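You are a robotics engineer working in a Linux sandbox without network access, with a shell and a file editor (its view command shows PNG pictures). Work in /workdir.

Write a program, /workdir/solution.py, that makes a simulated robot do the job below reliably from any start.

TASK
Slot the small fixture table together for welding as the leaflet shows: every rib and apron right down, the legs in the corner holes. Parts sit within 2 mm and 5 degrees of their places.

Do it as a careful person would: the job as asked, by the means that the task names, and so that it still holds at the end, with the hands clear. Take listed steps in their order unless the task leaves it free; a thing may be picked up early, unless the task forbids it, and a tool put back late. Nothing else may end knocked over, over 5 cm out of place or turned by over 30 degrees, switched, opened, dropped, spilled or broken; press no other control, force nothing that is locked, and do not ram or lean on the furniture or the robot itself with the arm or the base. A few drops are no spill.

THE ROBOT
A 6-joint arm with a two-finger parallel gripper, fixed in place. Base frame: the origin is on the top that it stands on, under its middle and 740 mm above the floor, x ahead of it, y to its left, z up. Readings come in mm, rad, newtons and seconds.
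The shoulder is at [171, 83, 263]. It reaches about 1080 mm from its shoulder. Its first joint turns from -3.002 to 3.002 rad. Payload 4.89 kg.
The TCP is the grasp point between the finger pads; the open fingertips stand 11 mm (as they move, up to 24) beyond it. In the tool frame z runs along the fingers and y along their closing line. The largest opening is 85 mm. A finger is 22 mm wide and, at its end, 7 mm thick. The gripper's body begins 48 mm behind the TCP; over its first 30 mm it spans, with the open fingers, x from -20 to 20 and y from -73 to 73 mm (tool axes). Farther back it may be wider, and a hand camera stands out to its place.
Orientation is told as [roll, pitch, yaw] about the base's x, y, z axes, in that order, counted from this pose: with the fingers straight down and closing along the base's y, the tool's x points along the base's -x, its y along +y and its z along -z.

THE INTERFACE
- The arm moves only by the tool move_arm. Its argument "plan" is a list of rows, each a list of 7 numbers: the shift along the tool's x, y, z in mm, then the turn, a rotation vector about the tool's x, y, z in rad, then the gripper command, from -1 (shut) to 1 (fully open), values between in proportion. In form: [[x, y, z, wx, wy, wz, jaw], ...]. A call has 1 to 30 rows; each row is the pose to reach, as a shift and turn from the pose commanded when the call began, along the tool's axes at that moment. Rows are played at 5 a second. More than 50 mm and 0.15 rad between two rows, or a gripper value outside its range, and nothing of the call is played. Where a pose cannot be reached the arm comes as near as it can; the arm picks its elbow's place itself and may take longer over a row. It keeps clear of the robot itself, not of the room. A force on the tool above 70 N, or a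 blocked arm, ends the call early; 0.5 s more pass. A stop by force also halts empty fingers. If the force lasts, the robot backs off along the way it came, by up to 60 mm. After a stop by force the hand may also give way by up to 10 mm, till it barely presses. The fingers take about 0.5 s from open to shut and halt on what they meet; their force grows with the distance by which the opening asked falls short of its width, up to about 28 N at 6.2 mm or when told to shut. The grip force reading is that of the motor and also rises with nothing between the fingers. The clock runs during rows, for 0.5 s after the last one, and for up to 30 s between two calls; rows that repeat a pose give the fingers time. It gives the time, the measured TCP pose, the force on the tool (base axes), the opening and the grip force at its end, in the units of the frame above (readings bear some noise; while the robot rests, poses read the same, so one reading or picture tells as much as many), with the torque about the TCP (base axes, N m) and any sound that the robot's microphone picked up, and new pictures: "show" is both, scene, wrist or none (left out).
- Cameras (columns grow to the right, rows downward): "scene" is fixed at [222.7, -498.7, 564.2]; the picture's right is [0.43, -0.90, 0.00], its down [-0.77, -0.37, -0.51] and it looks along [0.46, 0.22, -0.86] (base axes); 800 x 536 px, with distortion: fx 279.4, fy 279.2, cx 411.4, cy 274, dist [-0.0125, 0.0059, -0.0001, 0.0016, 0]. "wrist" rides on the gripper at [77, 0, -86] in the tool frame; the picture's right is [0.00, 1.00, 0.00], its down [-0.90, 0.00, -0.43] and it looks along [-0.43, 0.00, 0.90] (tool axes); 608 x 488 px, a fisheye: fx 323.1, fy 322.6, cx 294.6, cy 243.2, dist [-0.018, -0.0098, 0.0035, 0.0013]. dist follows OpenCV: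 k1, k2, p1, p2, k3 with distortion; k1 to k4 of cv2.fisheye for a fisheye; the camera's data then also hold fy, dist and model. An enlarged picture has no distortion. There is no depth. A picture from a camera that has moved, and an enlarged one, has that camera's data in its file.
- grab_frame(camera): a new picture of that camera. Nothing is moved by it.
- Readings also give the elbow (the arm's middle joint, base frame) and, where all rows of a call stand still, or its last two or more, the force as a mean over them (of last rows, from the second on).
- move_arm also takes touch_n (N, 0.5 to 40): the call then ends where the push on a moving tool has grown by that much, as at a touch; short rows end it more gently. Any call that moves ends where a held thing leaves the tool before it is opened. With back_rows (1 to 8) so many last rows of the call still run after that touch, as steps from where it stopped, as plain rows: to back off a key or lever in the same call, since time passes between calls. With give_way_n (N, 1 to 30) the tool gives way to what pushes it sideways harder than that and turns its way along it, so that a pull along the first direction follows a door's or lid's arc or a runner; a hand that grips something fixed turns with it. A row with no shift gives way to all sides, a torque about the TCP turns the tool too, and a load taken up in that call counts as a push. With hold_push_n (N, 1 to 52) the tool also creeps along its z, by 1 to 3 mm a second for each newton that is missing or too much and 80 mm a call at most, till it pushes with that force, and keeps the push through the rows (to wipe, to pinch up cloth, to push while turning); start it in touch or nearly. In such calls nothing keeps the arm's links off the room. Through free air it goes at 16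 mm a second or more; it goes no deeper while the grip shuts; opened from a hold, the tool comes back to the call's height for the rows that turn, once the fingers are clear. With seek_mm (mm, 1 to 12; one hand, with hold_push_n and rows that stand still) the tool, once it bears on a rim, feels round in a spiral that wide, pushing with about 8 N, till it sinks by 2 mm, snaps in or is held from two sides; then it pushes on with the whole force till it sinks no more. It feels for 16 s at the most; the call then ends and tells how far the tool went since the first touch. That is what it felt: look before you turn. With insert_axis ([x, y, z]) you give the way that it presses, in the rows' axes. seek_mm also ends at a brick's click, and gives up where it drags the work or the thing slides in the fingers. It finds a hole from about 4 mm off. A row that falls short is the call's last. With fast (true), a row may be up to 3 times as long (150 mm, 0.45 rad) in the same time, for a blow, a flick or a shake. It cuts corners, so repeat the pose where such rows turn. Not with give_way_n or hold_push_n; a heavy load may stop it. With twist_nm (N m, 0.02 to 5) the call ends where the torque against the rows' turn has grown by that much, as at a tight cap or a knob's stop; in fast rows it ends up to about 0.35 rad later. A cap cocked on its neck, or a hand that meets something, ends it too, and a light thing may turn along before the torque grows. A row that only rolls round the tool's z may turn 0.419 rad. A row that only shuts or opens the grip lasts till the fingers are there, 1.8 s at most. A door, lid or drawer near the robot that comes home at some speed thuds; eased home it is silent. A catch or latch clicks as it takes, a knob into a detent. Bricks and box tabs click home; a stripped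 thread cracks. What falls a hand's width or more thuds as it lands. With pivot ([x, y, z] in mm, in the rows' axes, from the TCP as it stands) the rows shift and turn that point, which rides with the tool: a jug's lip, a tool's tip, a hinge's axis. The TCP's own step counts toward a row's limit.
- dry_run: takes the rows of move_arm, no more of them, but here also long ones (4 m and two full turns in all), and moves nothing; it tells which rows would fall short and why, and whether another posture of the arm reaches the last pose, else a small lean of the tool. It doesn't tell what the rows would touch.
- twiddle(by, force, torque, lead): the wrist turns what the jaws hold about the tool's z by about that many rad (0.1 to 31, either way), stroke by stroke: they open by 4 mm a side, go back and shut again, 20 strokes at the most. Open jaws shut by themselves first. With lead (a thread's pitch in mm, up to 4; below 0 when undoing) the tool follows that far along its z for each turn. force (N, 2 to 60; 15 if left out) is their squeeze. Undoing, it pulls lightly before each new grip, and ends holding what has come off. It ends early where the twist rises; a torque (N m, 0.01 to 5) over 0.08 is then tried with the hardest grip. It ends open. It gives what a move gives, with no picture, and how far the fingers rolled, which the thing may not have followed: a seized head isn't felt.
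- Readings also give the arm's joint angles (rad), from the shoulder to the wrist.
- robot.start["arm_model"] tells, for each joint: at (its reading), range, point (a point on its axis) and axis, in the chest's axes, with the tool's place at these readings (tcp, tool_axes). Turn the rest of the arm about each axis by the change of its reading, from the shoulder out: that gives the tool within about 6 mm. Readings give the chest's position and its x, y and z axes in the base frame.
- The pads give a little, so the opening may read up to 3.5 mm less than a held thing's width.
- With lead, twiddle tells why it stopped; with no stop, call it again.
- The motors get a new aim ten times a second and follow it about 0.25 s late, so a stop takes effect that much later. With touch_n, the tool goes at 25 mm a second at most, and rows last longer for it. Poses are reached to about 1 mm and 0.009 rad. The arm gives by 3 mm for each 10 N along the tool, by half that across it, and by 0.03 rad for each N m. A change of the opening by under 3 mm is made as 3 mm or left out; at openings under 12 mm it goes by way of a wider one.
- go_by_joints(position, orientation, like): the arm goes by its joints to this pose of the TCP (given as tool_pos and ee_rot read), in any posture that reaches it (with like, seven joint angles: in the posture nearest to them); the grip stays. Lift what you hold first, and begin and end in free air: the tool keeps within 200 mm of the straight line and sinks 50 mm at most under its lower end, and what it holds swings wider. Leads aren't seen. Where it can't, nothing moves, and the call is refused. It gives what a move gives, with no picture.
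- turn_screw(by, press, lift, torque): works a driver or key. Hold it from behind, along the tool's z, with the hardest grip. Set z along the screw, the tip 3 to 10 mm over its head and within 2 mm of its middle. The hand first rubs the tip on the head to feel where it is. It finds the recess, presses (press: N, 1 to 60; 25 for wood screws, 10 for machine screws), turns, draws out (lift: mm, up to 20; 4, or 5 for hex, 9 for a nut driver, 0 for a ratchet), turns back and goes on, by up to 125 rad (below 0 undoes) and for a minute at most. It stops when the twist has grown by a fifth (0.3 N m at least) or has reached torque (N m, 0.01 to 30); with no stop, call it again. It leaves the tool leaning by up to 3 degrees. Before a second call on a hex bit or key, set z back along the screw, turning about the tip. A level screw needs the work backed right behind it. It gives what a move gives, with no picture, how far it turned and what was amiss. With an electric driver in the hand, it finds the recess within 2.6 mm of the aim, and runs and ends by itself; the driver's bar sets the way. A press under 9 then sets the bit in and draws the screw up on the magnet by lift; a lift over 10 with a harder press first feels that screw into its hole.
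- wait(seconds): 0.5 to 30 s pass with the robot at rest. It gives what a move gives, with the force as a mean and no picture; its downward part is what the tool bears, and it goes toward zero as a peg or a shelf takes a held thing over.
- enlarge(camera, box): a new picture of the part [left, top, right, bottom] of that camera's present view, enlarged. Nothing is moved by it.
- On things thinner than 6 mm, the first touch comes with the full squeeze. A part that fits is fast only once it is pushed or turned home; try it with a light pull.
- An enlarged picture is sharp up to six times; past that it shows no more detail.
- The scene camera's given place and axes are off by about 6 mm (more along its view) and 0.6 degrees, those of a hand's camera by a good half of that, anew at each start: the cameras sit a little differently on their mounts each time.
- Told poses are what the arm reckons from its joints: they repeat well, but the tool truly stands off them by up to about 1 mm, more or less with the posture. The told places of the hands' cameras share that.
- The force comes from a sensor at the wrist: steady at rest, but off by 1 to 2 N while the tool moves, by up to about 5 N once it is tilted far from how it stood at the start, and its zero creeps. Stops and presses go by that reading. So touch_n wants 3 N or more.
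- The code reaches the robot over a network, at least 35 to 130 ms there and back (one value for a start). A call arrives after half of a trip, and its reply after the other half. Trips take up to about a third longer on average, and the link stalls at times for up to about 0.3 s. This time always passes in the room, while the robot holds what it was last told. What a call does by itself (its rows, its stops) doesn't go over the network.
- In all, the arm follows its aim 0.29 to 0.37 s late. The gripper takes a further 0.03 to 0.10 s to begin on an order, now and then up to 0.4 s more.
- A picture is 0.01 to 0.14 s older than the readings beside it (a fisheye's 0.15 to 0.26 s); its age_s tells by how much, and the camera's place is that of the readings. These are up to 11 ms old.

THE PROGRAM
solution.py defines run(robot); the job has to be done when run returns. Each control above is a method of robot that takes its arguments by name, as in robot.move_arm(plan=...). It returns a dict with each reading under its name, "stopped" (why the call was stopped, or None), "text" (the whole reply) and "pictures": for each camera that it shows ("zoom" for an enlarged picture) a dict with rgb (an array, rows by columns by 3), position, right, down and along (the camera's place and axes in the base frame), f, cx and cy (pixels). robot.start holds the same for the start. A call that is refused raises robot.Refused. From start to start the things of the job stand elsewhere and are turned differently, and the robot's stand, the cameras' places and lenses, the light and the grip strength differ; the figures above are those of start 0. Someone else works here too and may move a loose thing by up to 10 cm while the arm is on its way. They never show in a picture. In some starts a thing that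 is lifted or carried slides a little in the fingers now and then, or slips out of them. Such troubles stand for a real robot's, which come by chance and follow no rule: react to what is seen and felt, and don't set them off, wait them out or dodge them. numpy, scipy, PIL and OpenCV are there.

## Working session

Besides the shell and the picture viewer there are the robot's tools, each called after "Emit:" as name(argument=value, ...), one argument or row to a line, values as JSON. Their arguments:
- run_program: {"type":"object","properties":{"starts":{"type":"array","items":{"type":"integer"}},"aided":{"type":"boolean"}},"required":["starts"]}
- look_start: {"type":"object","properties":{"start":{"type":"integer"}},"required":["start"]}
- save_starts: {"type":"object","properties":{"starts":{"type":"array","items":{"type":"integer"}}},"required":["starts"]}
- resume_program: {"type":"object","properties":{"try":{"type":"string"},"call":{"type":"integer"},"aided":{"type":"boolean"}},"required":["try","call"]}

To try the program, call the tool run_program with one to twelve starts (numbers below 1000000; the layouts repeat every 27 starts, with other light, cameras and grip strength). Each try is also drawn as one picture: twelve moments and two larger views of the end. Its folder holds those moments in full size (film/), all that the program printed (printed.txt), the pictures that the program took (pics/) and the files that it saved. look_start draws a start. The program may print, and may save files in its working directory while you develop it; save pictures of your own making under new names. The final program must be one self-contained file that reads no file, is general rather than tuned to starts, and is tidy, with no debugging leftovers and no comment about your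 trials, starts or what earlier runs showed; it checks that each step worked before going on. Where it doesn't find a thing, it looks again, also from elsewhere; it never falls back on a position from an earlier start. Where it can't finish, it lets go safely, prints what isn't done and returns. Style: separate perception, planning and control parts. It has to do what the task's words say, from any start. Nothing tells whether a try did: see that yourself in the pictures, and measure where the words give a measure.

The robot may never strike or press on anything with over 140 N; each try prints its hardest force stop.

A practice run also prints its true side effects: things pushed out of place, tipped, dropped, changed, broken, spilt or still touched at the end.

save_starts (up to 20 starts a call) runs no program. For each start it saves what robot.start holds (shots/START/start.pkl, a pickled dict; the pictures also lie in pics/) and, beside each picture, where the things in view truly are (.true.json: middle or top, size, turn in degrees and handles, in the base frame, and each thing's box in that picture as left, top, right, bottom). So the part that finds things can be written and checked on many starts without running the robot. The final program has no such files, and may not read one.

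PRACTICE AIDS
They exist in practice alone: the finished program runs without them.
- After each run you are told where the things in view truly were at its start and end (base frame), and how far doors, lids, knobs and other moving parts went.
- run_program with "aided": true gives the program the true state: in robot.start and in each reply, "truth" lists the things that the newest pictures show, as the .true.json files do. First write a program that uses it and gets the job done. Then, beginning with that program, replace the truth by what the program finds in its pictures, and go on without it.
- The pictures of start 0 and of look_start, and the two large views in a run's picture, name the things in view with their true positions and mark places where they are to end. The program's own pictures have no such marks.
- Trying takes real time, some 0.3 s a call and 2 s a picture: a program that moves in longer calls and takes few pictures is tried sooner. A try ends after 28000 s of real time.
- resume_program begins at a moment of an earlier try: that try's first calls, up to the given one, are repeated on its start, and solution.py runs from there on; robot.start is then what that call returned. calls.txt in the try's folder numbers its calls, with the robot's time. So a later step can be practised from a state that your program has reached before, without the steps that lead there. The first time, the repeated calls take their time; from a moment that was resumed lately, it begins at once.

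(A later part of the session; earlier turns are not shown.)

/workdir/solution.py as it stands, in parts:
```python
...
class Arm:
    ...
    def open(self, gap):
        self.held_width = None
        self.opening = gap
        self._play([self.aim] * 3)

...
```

View /workdir/dev/a.png

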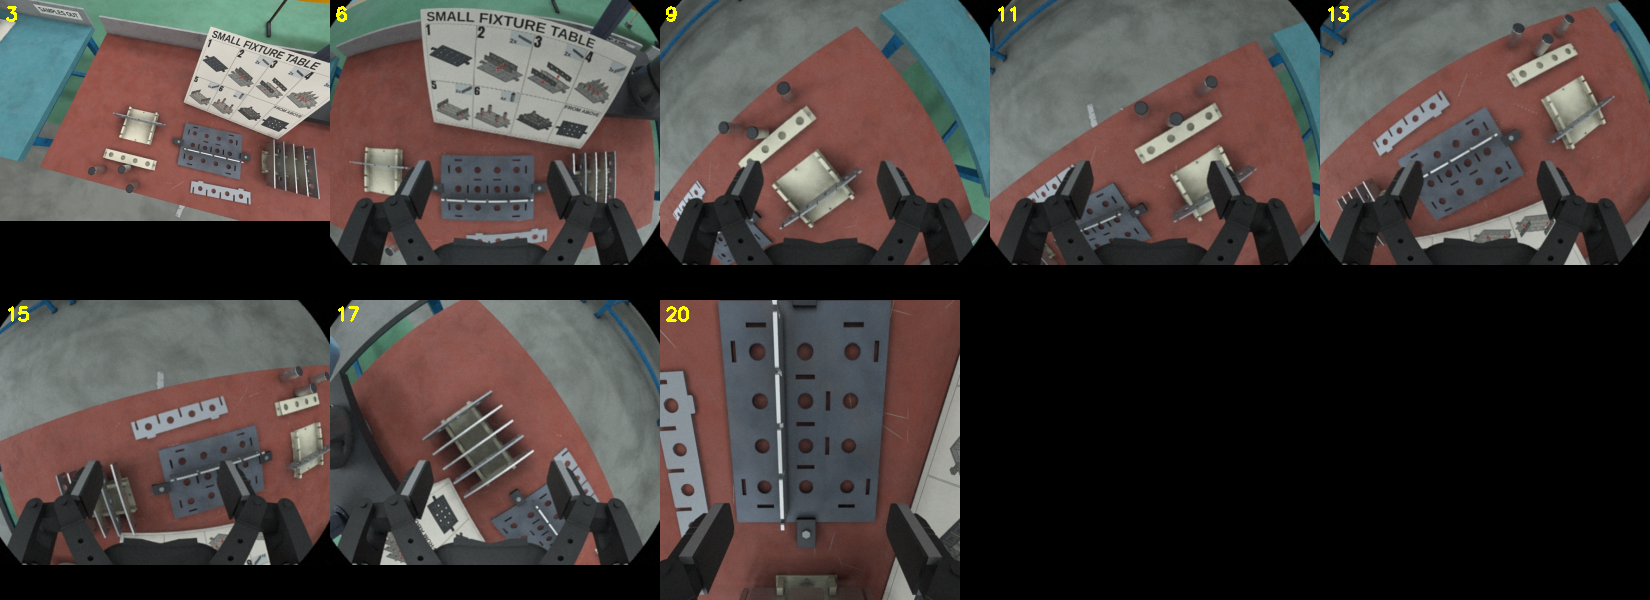

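```bash
cd /workdir; cat src/*.py > solution.py; python dev/lint.py; cp solution.py dev/solution_042.py
```

```text
unused ['run']
long [] 2688
```

Emit:
run_program(
  starts=[541,543,545,546,549,553,555,557,558,560,563,566],
)

```text
start 541: the program ran to its end; ended at 929 s after 362 calls; force stops 0; side effects: none; picture: runs/042_start541/film.png
truly, at the start (base frame, mm): long rib middle [353.0, -710.0, 27.0], turned 90.0 degrees; long apron middle [318.0, -710.0, 27.0], turned 90.0 degrees; long apron middle [282.0, -710.0, 27.0], turned 90.0 degrees; long rib middle [246.0, -710.0, 27.0], turned 90.0 degrees; cross rib middle [330.0, -182.0, 27.0], turned -180.0 degrees; end apron middle [330.0, -146.0, 27.0], turned -180.0 degrees; cross rib middle [330.0, -110.0, 27.0], turned -180.0 degrees; cross rib middle [330.0, -74.0, 27.0], turned -180.0 degrees; end apron middle [330.0, -38.0, 27.0], turned -180.0 degrees; table leg middle [502.0, -835.0, 41.0], turned -42.0 degrees; table leg middle [440.0, -735.0, 46.0], turned 90.0 degrees; table leg middle [381.0, -639.0, 36.0], turned -41.0 degrees; table leg middle [495.0, -424.0, 41.0], turned 142.0 degrees; fixture table leaflet middle [27.0, -444.0, 133.0], turned 79.0 degrees
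truly, at the end (base frame, mm): long rib middle [355.0, -400.0, 23.0], turned 90.0 degrees; long apron middle [405.0, -400.0, 23.0], turned 90.0 degrees; long apron middle [255.0, -400.0, 23.0], turned 90.0 degrees; long rib middle [305.0, -400.0, 23.0], turned 90.0 degrees; cross rib middle [330.0, -350.0, 23.0], turned -180.0 degrees; end apron middle [330.0, -300.0, 23.0], turned 0.0 degrees; cross rib middle [330.0, -450.0, 23.0], turned 0.0 degrees; cross rib middle [330.0, -400.0, 23.0], turned 0.0 degrees; end apron middle [330.0, -500.0, 23.0], turned -180.0 degrees; table leg middle [380.0, -475.0, 41.0], turned -41.0 degrees; table leg middle [380.0, -325.0, 41.0], turned 106.0 degrees; table leg middle [280.0, -475.0, 41.0], turned 64.0 degrees; table leg middle [280.0, -325.0, 41.0], turned 127.0 degrees; fixture table leaflet middle [27.0, -444.0, 133.0], turned 79.0 degrees
The table is slotted together.

start 543: the program ran to its end; ended at 894 s after 357 calls; force stops 0; side effects: none; picture: runs/042_start543/film.png
truly, at the start (base frame, mm): long rib middle [354.0, -810.0, 27.0], turned 90.0 degrees; long apron middle [318.0, -810.0, 27.0], turned 90.0 degrees; long apron middle [282.0, -810.0, 27.0], turned 90.0 degrees; long rib middle [246.0, -810.0, 27.0], turned 90.0 degrees; cross rib middle [330.0, -282.0, 27.0], turned 180.0 degrees; end apron middle [330.0, -246.0, 27.0], turned 180.0 degrees; cross rib middle [330.0, -210.0, 27.0], turned 180.0 degrees; cross rib middle [330.0, -174.0, 27.0], turned 180.0 degrees; end apron middle [330.0, -138.0, 27.0], turned 180.0 degrees; table leg middle [403.0, -948.0, 41.0], turned 30.0 degrees; table leg middle [511.0, -891.0, 41.0], turned -167.0 degrees; table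 leg middle [506.0, -774.0, 41.0], turned -139.0 degrees; table leg middle [465.0, -647.0, 41.0], turned -124.0 degrees; fixture table leaflet middle [36.0, -536.0, 133.0], turned 80.0 degrees
truly, at the end (base frame, mm): long rib middle [355.0, -500.0, 23.0], turned 90.0 degrees; long apron middle [405.0, -500.0, 23.0], turned 90.0 degrees; long apron middle [255.0, -500.0, 23.0], turned 90.0 degrees; long rib middle [305.0, -500.0, 23.0], turned 90.0 degrees; cross rib middle [330.0, -450.0, 23.0], turned 180.0 degrees; end apron middle [330.0, -400.0, 23.0], turned 180.0 degrees; cross rib middle [330.0, -550.0, 23.0], turned 180.0 degrees; cross rib middle [330.0, -500.0, 23.0], turned 0.0 degrees; end apron middle [330.0, -600.0, 23.0], turned 0.0 degrees; table leg middle [380.0, -575.0, 41.0], turned 30.0 degrees; table leg middle [280.0, -575.0, 41.0], turned 178.0 degrees; table leg middle [380.0, -425.0, 41.0], turned -139.0 degrees; table leg middle [280.0, -425.0, 41.0], turned -140.0 degrees; fixture table leaflet middle [36.0, -536.0, 133.0], turned 80.0 degrees
The table is slotted together.

start 545: the program ran to its end; ended at 827 s after 347 calls; force stops 1, the hardest at 70 N; side effects: none; picture: runs/042_start545/film.png
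truly, at the start (base frame, mm): long rib middle [354.0, -760.0, 27.0], turned 90.0 degrees; long apron middle [318.0, -760.0, 27.0], turned 90.0 degrees; long apron middle [282.0, -760.0, 27.0], turned 90.0 degrees; long rib middle [246.0, -760.0, 27.0], turned 90.0 degrees; cross rib middle [330.0, -232.0, 27.0], turned 180.0 degrees; end apron middle [330.0, -196.0, 27.0], turned 180.0 degrees; cross rib middle [330.0, -160.0, 27.0], turned 180.0 degrees; cross rib middle [330.0, -124.0, 27.0], turned 180.0 degrees; end apron middle [330.0, -88.0, 27.0], turned 180.0 degrees; table leg middle [501.0, -846.0, 12.0], turned 91.0 degrees; table leg middle [502.0, -772.0, 41.0], turned -93.0 degrees; table leg middle [494.0, -629.0, 41.0], turned 2.0 degrees; table leg middle [468.0, -497.0, 41.0], turned 28.0 degrees
truly, at the end (base frame, mm): long rib middle [355.0, -450.0, 23.0], turned 90.0 degrees; long apron middle [405.0, -450.0, 23.0], turned 90.0 degrees; long apron middle [255.0, -450.0, 23.0], turned 90.0 degrees; long rib middle [305.0, -450.0, 23.0], turned 90.0 degrees; cross rib middle [330.0, -400.0, 23.0], turned 180.0 degrees; end apron middle [330.0, -350.0, 23.0], turned 180.0 degrees; cross rib middle [330.0, -500.0, 23.0], turned 0.0 degrees; cross rib middle [330.0, -450.0, 23.0], turned 0.0 degrees; end apron middle [330.0, -550.0, 23.0], turned 0.0 degrees; table leg middle [380.0, -525.0, 41.0], turned 11.0 degrees; table leg middle [280.0, -525.0, 41.0], turned -107.0 degrees; table leg middle [380.0, -375.0, 41.0], turned 2.0 degrees; table leg middle [280.0, -375.0, 41.0], turned 13.0 degrees; fixture table leaflet middle [9.0, -523.0, 133.0], turned 85.0 degrees
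The table is slotted together.

start 546: the program ran to its end; ended at 965 s after 372 calls; force stops 0; side effects: none; picture: runs/042_start546/film.png
truly, at the start (base frame, mm): long rib middle [354.0, -810.0, 27.0], turned 90.0 degrees; long apron middle [318.0, -810.0, 27.0], turned 90.0 degrees; long apron middle [282.0, -810.0, 27.0], turned 90.0 degrees; long rib middle [246.0, -810.0, 27.0], turned 90.0 degrees; cross rib middle [330.0, -282.0, 27.0], turned 180.0 degrees; end apron middle [330.0, -246.0, 27.0], turned 180.0 degrees; cross rib middle [330.0, -210.0, 27.0], turned 180.0 degrees; cross rib middle [330.0, -174.0, 27.0], turned 180.0 degrees; end apron middle [330.0, -138.0, 27.0], turned 180.0 degrees; table leg middle [417.0, -953.0, 12.0], turned 174.0 degrees; table leg middle [472.0, -828.0, 41.0], turned 72.0 degrees; table leg middle [487.0, -592.0, 41.0], turned 89.0 degrees; table leg middle [483.0, -648.0, 41.0], turned 165.0 degrees; fixture table leaflet middle [5.0, -485.0, 133.0], turned 89.0 degrees
truly, at the end (base frame, mm): long rib middle [355.0, -500.0, 23.0], turned 90.0 degrees; long apron middle [405.0, -500.0, 23.0], turned 90.0 degrees; long apron middle [255.0, -500.0, 23.0], turned 90.0 degrees; long rib middle [305.0, -500.0, 23.0], turned 90.0 degrees; cross rib middle [330.0, -450.0, 23.0], turned -180.0 degrees; end apron middle [330.0, -400.0, 23.0], turned -180.0 degrees; cross rib middle [330.0, -550.0, 23.0], turned 180.0 degrees; cross rib middle [330.0, -500.0, 23.0], turned 0.0 degrees; end apron middle [330.0, -600.0, 23.0], turned 0.0 degrees; table leg middle [380.0, -575.0, 41.0], turned -132.0 degrees; table leg middle [280.0, -575.0, 41.0], turned 65.0 degrees; table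 leg middle [280.0, -425.0, 41.0], turned 82.0 degrees; table leg middle [380.0, -425.0, 41.0], turned 165.0 degrees; fixture table leaflet middle [5.0, -485.0, 133.0], turned 89.0 degrees
The table is slotted together.

start 549: the program ran to its end; ended at 1480 s after 536 calls; force stops 0; side effects: none; picture: runs/042_start549/film.png
truly, at the start (base frame, mm): long rib middle [354.0, -810.0, 27.0], turned 90.0 degrees; long apron middle [318.0, -810.0, 27.0], turned 90.0 degrees; long apron middle [282.0, -810.0, 27.0], turned 90.0 degrees; long rib middle [246.0, -810.0, 27.0], turned 90.0 degrees; cross rib middle [330.0, -282.0, 27.0], turned 180.0 degrees; end apron middle [330.0, -246.0, 27.0], turned 180.0 degrees; cross rib middle [330.0, -210.0, 27.0], turned 180.0 degrees; cross rib middle [330.0, -174.0, 27.0], turned 180.0 degrees; end apron middle [330.0, -138.0, 27.0], turned 180.0 degrees; table leg middle [464.0, -952.0, 12.0], turned 13.0 degrees; table leg middle [519.0, -875.0, 41.0], turned -167.0 degrees; table leg middle [516.0, -754.0, 41.0], turned 46.0 degrees; table leg middle [417.0, -667.0, 41.0], turned -129.0 degrees; fixture table leaflet middle [-12.0, -457.0, 133.0], turned 96.0 degrees
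truly, at the end (base frame, mm): long rib middle [355.0, -500.0, 23.0], turned 90.0 degrees; long apron middle [255.0, -500.0, 23.0], turned -90.0 degrees; long apron middle [405.0, -500.0, 23.0], turned 90.0 degrees; long rib middle [305.0, -500.0, 23.0], turned 90.0 degrees; cross rib middle [330.0, -450.0, 23.0], turned 180.0 degrees; end apron middle [330.0, -400.0, 23.0], turned 180.0 degrees; cross rib middle [330.0, -550.0, 23.0], turned -180.0 degrees; cross rib middle [330.0, -500.0, 23.0], turned 0.0 degrees; end apron middle [330.0, -600.0, 23.0], turned 0.0 degrees; table leg middle [380.0, -575.0, 41.0], turned 51.0 degrees; table leg middle [280.0, -575.0, 41.0], turned -119.0 degrees; table leg middle [380.0, -425.0, 41.0], turned 46.0 degrees; table leg middle [280.0, -425.0, 41.0], turned -139.0 degrees; fixture table leaflet middle [-12.0, -457.0, 133.0], turned 96.0 degrees
Setback: the held thing slipped in or out of the fingers.
Setback: the held thing slipped in or out of the fingers.
Setback: a leg is not down in its hole.
The table is slotted together.

start 553: the program ran to its end; ended at 891 s after 350 calls; force stops 0; side effects: none; picture: runs/042_start553/film.png
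truly, at the start (base frame, mm): long rib middle [354.0, -810.0, 27.0], turned 90.0 degrees; long apron middle [318.0, -810.0, 27.0], turned 90.0 degrees; long apron middle [282.0, -810.0, 27.0], turned 90.0 degrees; long rib middle [246.0, -810.0, 27.0], turned 90.0 degrees; cross rib middle [330.0, -282.0, 27.0], turned -180.0 degrees; end apron middle [330.0, -246.0, 27.0], turned -180.0 degrees; cross rib middle [330.0, -210.0, 27.0], turned -180.0 degrees; cross rib middle [330.0, -174.0, 27.0], turned -180.0 degrees; end apron middle [330.0, -138.0, 27.0], turned -180.0 degrees; table leg middle [499.0, -902.0, 41.0], turned -30.0 degrees; table leg middle [521.0, -760.0, 41.0], turned 168.0 degrees; table leg middle [472.0, -805.0, 41.0], turned -79.0 degrees; table leg middle [384.0, -660.0, 41.0], turned -81.0 degrees; fixture table leaflet middle [96.0, -424.0, 133.0], turned 79.0 degrees
truly, at the end (base frame, mm): long rib middle [355.0, -500.0, 23.0], turned 90.0 degrees; long apron middle [405.0, -500.0, 23.0], turned 90.0 degrees; long apron middle [255.0, -500.0, 23.0], turned 90.0 degrees; long rib middle [305.0, -500.0, 23.0], turned 90.0 degrees; cross rib middle [330.0, -450.0, 23.0], turned -180.0 degrees; end apron middle [330.0, -400.0, 23.0], turned -180.0 degrees; cross rib middle [330.0, -550.0, 23.0], turned -180.0 degrees; cross rib middle [330.0, -500.0, 23.0], turned 0.0 degrees; end apron middle [330.0, -600.0, 23.0], turned 0.0 degrees; table leg middle [380.0, -575.0, 41.0], turned -30.0 degrees; table leg middle [380.0, -425.0, 41.0], turned 168.0 degrees; table leg middle [280.0, -575.0, 41.0], turned -87.0 degrees; table leg middle [280.0, -425.0, 41.0], turned -89.0 degrees; fixture table leaflet middle [96.0, -424.0, 133.0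], turned 79.0 degrees
The table is slotted together.

start 555: the program ran to its end; ended at 1162 s after 438 calls; force stops 0; side effects: none; picture: runs/042_start555/film.png
truly, at the start (base frame, mm): long rib middle [304.0, -860.0, 27.0], turned 90.0 degrees; long apron middle [268.0, -860.0, 27.0], turned 90.0 degrees; long apron middle [232.0, -860.0, 27.0], turned 90.0 degrees; long rib middle [196.0, -860.0, 27.0], turned 90.0 degrees; cross rib middle [280.0, -332.0, 27.0], turned -180.0 degrees; end apron middle [280.0, -296.0, 27.0], turned -180.0 degrees; cross rib middle [280.0, -260.0, 27.0], turned -180.0 degrees; cross rib middle [280.0, -224.0, 27.0], turned -180.0 degrees; end apron middle [280.0, -188.0, 27.0], turned -180.0 degrees; table leg middle [453.0, -941.0, 12.0], turned -90.0 degrees; table leg middle [456.0, -876.0, 12.0], turned -90.0 degrees; table leg middle [464.0, -750.0, 41.0], turned -105.0 degrees; table leg middle [381.0, -742.0, 41.0], turned 125.0 degrees; fixture table leaflet middle [-55.0, -571.0, 133.0], turned 88.0 degrees
truly, at the end (base frame, mm): long rib middle [305.0, -550.0, 23.0], turned 90.0 degrees; long apron middle [355.0, -550.0, 23.0], turned 90.0 degrees; long apron middle [205.0, -550.0, 23.0], turned 90.0 degrees; long rib middle [255.0, -550.0, 23.0], turned -90.0 degrees; cross rib middle [280.0, -500.0, 23.0], turned -180.0 degrees; end apron middle [280.0, -450.0, 23.0], turned 180.0 degrees; cross rib middle [280.0, -600.0, 23.0], turned -180.0 degrees; cross rib middle [280.0, -550.0, 23.0], turned 0.0 degrees; end apron middle [280.0, -650.0, 23.0], turned 0.0 degrees; table leg middle [330.0, -625.0, 41.0], turned -177.0 degrees; table leg middle [230.0, -625.0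, 41.0], turned -123.0 degrees; table leg middle [330.0, -475.0, 41.0], turned -112.0 degrees; table leg middle [230.0, -475.0, 41.0], turned 118.0 degrees; fixture table leaflet middle [-55.0, -571.0, 133.0], turned 88.0 degrees
Setback: the held thing slipped in or out of the fingers.
The table is slotted together.

start 557: the program ran to its end; ended at 930 s after 353 calls; force stops 0; side effects: none; picture: runs/042_start557/film.png
truly, at the start (base frame, mm): long rib middle [354.0, -710.0, 27.0], turned 90.0 degrees; long apron middle [318.0, -710.0, 27.0], turned 90.0 degrees; long apron middle [282.0, -710.0, 27.0], turned 90.0 degrees; long rib middle [246.0, -710.0, 27.0], turned 90.0 degrees; cross rib middle [330.0, -182.0, 27.0], turned -180.0 degrees; end apron middle [330.0, -146.0, 27.0], turned -180.0 degrees; cross rib middle [330.0, -110.0, 27.0], turned -180.0 degrees; cross rib middle [330.0, -74.0, 27.0], turned -180.0 degrees; end apron middle [330.0, -38.0, 27.0], turned -180.0 degrees; table leg middle [461.0, -846.0, 41.0], turned 110.0 degrees; table leg middle [505.0, -778.0, 41.0], turned -116.0 degrees; table leg middle [480.0, -575.0, 41.0], turned -176.0 degrees; table leg middle [384.0, -622.0, 41.0], turned -179.0 degrees; fixture table leaflet middle [4.0, -473.0, 133.0], turned 94.0 degrees
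truly, at the end (base frame, mm): long rib middle [355.0, -400.0, 23.0], turned 90.0 degrees; long apron middle [405.0, -400.0, 23.0], turned 90.0 degrees; long apron middle [255.0, -400.0, 23.0], turned 90.0 degrees; long rib middle [305.0, -400.0, 23.0], turned 90.0 degrees; cross rib middle [330.0, -350.0, 23.0], turned 0.0 degrees; end apron middle [330.0, -300.0, 23.0], turned 0.0 degrees; cross rib middle [330.0, -450.0, 23.0], turned 0.0 degrees; cross rib middle [330.0, -400.0, 23.0], turned 0.0 degrees; end apron middle [330.0, -500.0, 23.0], turned -180.0 degrees; table leg middle [380.0, -475.0, 41.0], turned 117.0 degrees; table leg middle [280.0, -475.0, 41.0], turned -131.0 degrees; table leg middle [380.0, -325.0, 41.0], turned -168.0 degrees; table leg middle [280.0, -325.0, 41.0], turned -177.0 degrees; fixture table leaflet middle [4.0, -473.0, 133.0], turned 94.0 degrees
The table is slotted together.

start 558: the program ran to its end; ended at 966 s after 375 calls; force stops 0; side effects: none; picture: runs/042_start558/film.png
truly, at the start (base frame, mm): long rib middle [354.0, -810.0, 27.0], turned 90.0 degrees; long apron middle [318.0, -810.0, 27.0], turned 90.0 degrees; long apron middle [282.0, -810.0, 27.0], turned 90.0 degrees; long rib middle [246.0, -810.0, 27.0], turned 90.0 degrees; cross rib middle [330.0, -282.0, 27.0], turned -180.0 degrees; end apron middle [330.0, -246.0, 27.0], turned -180.0 degrees; cross rib middle [330.0, -210.0, 27.0], turned -180.0 degrees; cross rib middle [330.0, -174.0, 27.0], turned -180.0 degrees; end apron middle [330.0, -138.0, 27.0], turned -180.0 degrees; table leg middle [500.0, -863.0, 12.0], turned -92.0 degrees; table leg middle [389.0, -795.0, 41.0], turned 174.0 degrees; table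 leg middle [488.0, -660.0, 41.0], turned 28.0 degrees; table leg middle [461.0, -567.0, 41.0], turned 78.0 degrees; fixture table leaflet middle [-12.0, -489.0, 133.0], turned 101.0 degrees
truly, at the end (base frame, mm): long rib middle [355.0, -500.0, 23.0], turned 90.0 degrees; long apron middle [405.0, -500.0, 23.0], turned 90.0 degrees; long apron middle [255.0, -500.0, 23.0], turned 90.0 degrees; long rib middle [305.0, -500.0, 23.0], turned 90.0 degrees; cross rib middle [330.0, -450.0, 23.0], turned 180.0 degrees; end apron middle [330.0, -400.0, 23.0], turned 180.0 degrees; cross rib middle [330.0, -550.0, 23.0], turned -180.0 degrees; cross rib middle [330.0, -500.0, 23.0], turned 0.0 degrees; end apron middle [330.0, -600.0, 23.0], turned 0.0 degrees; table leg middle [380.0, -575.0, 41.0], turned -153.0 degrees; table leg middle [280.0, -575.0, 41.0], turned -152.0 degrees; table leg middle [380.0, -425.0, 41.0], turned 28.0 degrees; table leg middle [280.0, -425.0, 41.0], turned 55.0 degrees; fixture table leaflet middle [-12.0, -489.0, 133.0], turned 101.0 degrees
Setback: the held thing slipped in or out of the fingers.
The table is slotted together.

start 560: the program ran to its end; ended at 935 s after 350 calls; force stops 0; side effects: none; picture: runs/042_start560/film.png
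truly, at the start (base frame, mm): long rib middle [354.0, -710.0, 27.0], turned 90.0 degrees; long apron middle [318.0, -710.0, 27.0], turned 90.0 degrees; long apron middle [282.0, -710.0, 27.0], turned 90.0 degrees; long rib middle [246.0, -710.0, 27.0], turned 90.0 degrees; cross rib middle [330.0, -182.0, 27.0], turned -180.0 degrees; end apron middle [330.0, -146.0, 27.0], turned -180.0 degrees; cross rib middle [330.0, -110.0, 27.0], turned -180.0 degrees; cross rib middle [330.0, -74.0, 27.0], turned -180.0 degrees; end apron middle [330.0, -38.0, 27.0], turned -180.0 degrees; table leg middle [365.0, -882.0, 41.0], turned -12.0 degrees; table leg middle [511.0, -776.0, 41.0], turned -22.0 degrees; table leg middle [471.0, -693.0, 41.0], turned 164.0 degrees; table leg middle [462.0, -553.0, 41.0], turned 127.0 degrees
truly, at the end (base frame, mm): long rib middle [355.0, -400.0, 23.0], turned 90.0 degrees; long apron middle [405.0, -400.0, 23.0], turned 90.0 degrees; long apron middle [255.0, -400.0, 23.0], turned 90.0 degrees; long rib middle [305.0, -400.0, 23.0], turned 90.0 degrees; cross rib middle [330.0, -350.0, 23.0], turned -180.0 degrees; end apron middle [330.0, -300.0, 23.0], turned 0.0 degrees; cross rib middle [330.0, -450.0, 23.0], turned 0.0 degrees; cross rib middle [330.0, -400.0, 23.0], turned 0.0 degrees; end apron middle [330.0, -500.0, 23.0], turned -180.0 degrees; table leg middle [380.0, -475.0, 41.0], turned 3.0 degrees; table leg middle [280.0, -475.0, 41.0], turned -36.0 degrees; table leg middle [380.0, -325.0, 41.0], turned 175.0 degrees; table leg middle [280.0, -325.0, 41.0], turned 118.0 degrees; fixture table leaflet middle [96.0, -444.0, 133.0], turned 95.0 degrees
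The table is slotted together.

start 563: the program ran to its end; ended at 824 s after 326 calls; force stops 1, the hardest at 70 N; side effects: none; picture: runs/042_start563/film.png
truly, at the start (base frame, mm): long rib middle [354.0, -810.0, 27.0], turned 90.0 degrees; long apron middle [318.0, -810.0, 27.0], turned 90.0 degrees; long apron middle [282.0, -810.0, 27.0], turned 90.0 degrees; long rib middle [246.0, -810.0, 27.0], turned 90.0 degrees; cross rib middle [330.0, -282.0, 27.0], turned 180.0 degrees; end apron middle [330.0, -246.0, 27.0], turned 180.0 degrees; cross rib middle [330.0, -210.0, 27.0], turned 180.0 degrees; cross rib middle [330.0, -174.0, 27.0], turned 180.0 degrees; end apron middle [330.0, -138.0, 27.0], turned 180.0 degrees; table leg middle [471.0, -955.0, 41.0], turned -172.0 degrees; table leg middle [476.0, -837.0, 41.0], turned -34.0 degrees; table leg middle [478.0, -658.0, 41.0], turned 101.0 degrees; table leg middle [477.0, -728.0, 41.0], turned 145.0 degrees; fixture table leaflet middle [5.0, -527.0, 133.0], turned 108.0 degrees
truly, at the end (base frame, mm): long rib middle [355.0, -500.0, 23.0], turned 90.0 degrees; long apron middle [405.0, -500.0, 23.0], turned 90.0 degrees; long apron middle [255.0, -500.0, 23.0], turned 90.0 degrees; long rib middle [305.0, -500.0, 23.0], turned 90.0 degrees; cross rib middle [330.0, -450.0, 23.0], turned -180.0 degrees; end apron middle [330.0, -400.0, 23.0], turned 180.0 degrees; cross rib middle [330.0, -550.0, 23.0], turned -180.0 degrees; cross rib middle [330.0, -500.0, 23.0], turned 0.0 degrees; end apron middle [330.0, -600.0, 23.0], turned 0.0 degrees; table leg middle [380.0, -575.0, 41.0], turned -179.0 degrees; table leg middle [280.0, -575.0, 41.0], turned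 -42.0 degrees; table leg middle [280.0, -425.0, 41.0], turned 86.0 degrees; table leg middle [380.0, -425.0, 41.0], turned 145.0 degrees; fixture table leaflet middle [5.0, -527.0, 133.0], turned 108.0 degrees
The table is slotted together.

start 566: the program ran to its end; ended at 1001 s after 387 calls; force stops 0; side effects: none; picture: runs/042_start566/film.png
truly, at the start (base frame, mm): long rib middle [304.0, -860.0, 27.0], turned 90.0 degrees; long apron middle [268.0, -860.0, 27.0], turned 90.0 degrees; long apron middle [232.0, -860.0, 27.0], turned 90.0 degrees; long rib middle [196.0, -860.0, 27.0], turned 90.0 degrees; cross rib middle [280.0, -332.0, 27.0], turned -180.0 degrees; end apron middle [280.0, -296.0, 27.0], turned -180.0 degrees; cross rib middle [280.0, -260.0, 27.0], turned -180.0 degrees; cross rib middle [280.0, -224.0, 27.0], turned -180.0 degrees; end apron middle [280.0, -188.0, 27.0], turned -180.0 degrees; table leg middle [422.0, -942.0, 41.0], turned 29.0 degrees; table leg middle [451.0, -861.0, 41.0], turned 158.0 degrees; table leg middle [455.0, -812.0, 41.0], turned -152.0 degrees; table leg middle [350.0, -695.0, 41.0], turned 106.0 degrees; fixture table leaflet middle [-18.0, -589.0, 133.0], turned 92.0 degrees
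truly, at the end (base frame, mm): long rib middle [305.0, -550.0, 23.0], turned 90.0 degrees; long apron middle [355.0, -550.0, 23.0], turned 90.0 degrees; long apron middle [205.0, -550.0, 23.0], turned 90.0 degrees; long rib middle [255.0, -550.0, 23.0], turned 90.0 degrees; cross rib middle [280.0, -500.0, 23.0], turned -180.0 degrees; end apron middle [280.0, -450.0, 23.0], turned -180.0 degrees; cross rib middle [280.0, -600.0, 23.0], turned -180.0 degrees; cross rib middle [280.0, -550.0, 23.0], turned 0.0 degrees; end apron middle [280.0, -650.0, 23.0], turned 0.0 degrees; table leg middle [330.0, -625.0, 41.0], turned 30.0 degrees; table leg middle [231.0, -625.0, 41.0], turned 145.0 degrees; table leg middle [330.0, -475.0, 41.0], turned -131.0 degrees; table leg middle [230.0, -475.0, 41.0], turned 106.0 degrees; fixture table leaflet middle [-18.0, -589.0, 133.0], turned 92.0 degrees
Setback: the held thing slipped in or out of the fingers.
The table is slotted together.
```

```bash
cd /workdir && cmp solution.py dev/solution_042.py && echo identical && python3 -c "import ast;ast.parse(open('solution.py').read());print('parses')" && wc -l solution.py
```

```text
identical
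parses
2687 solution.py
```

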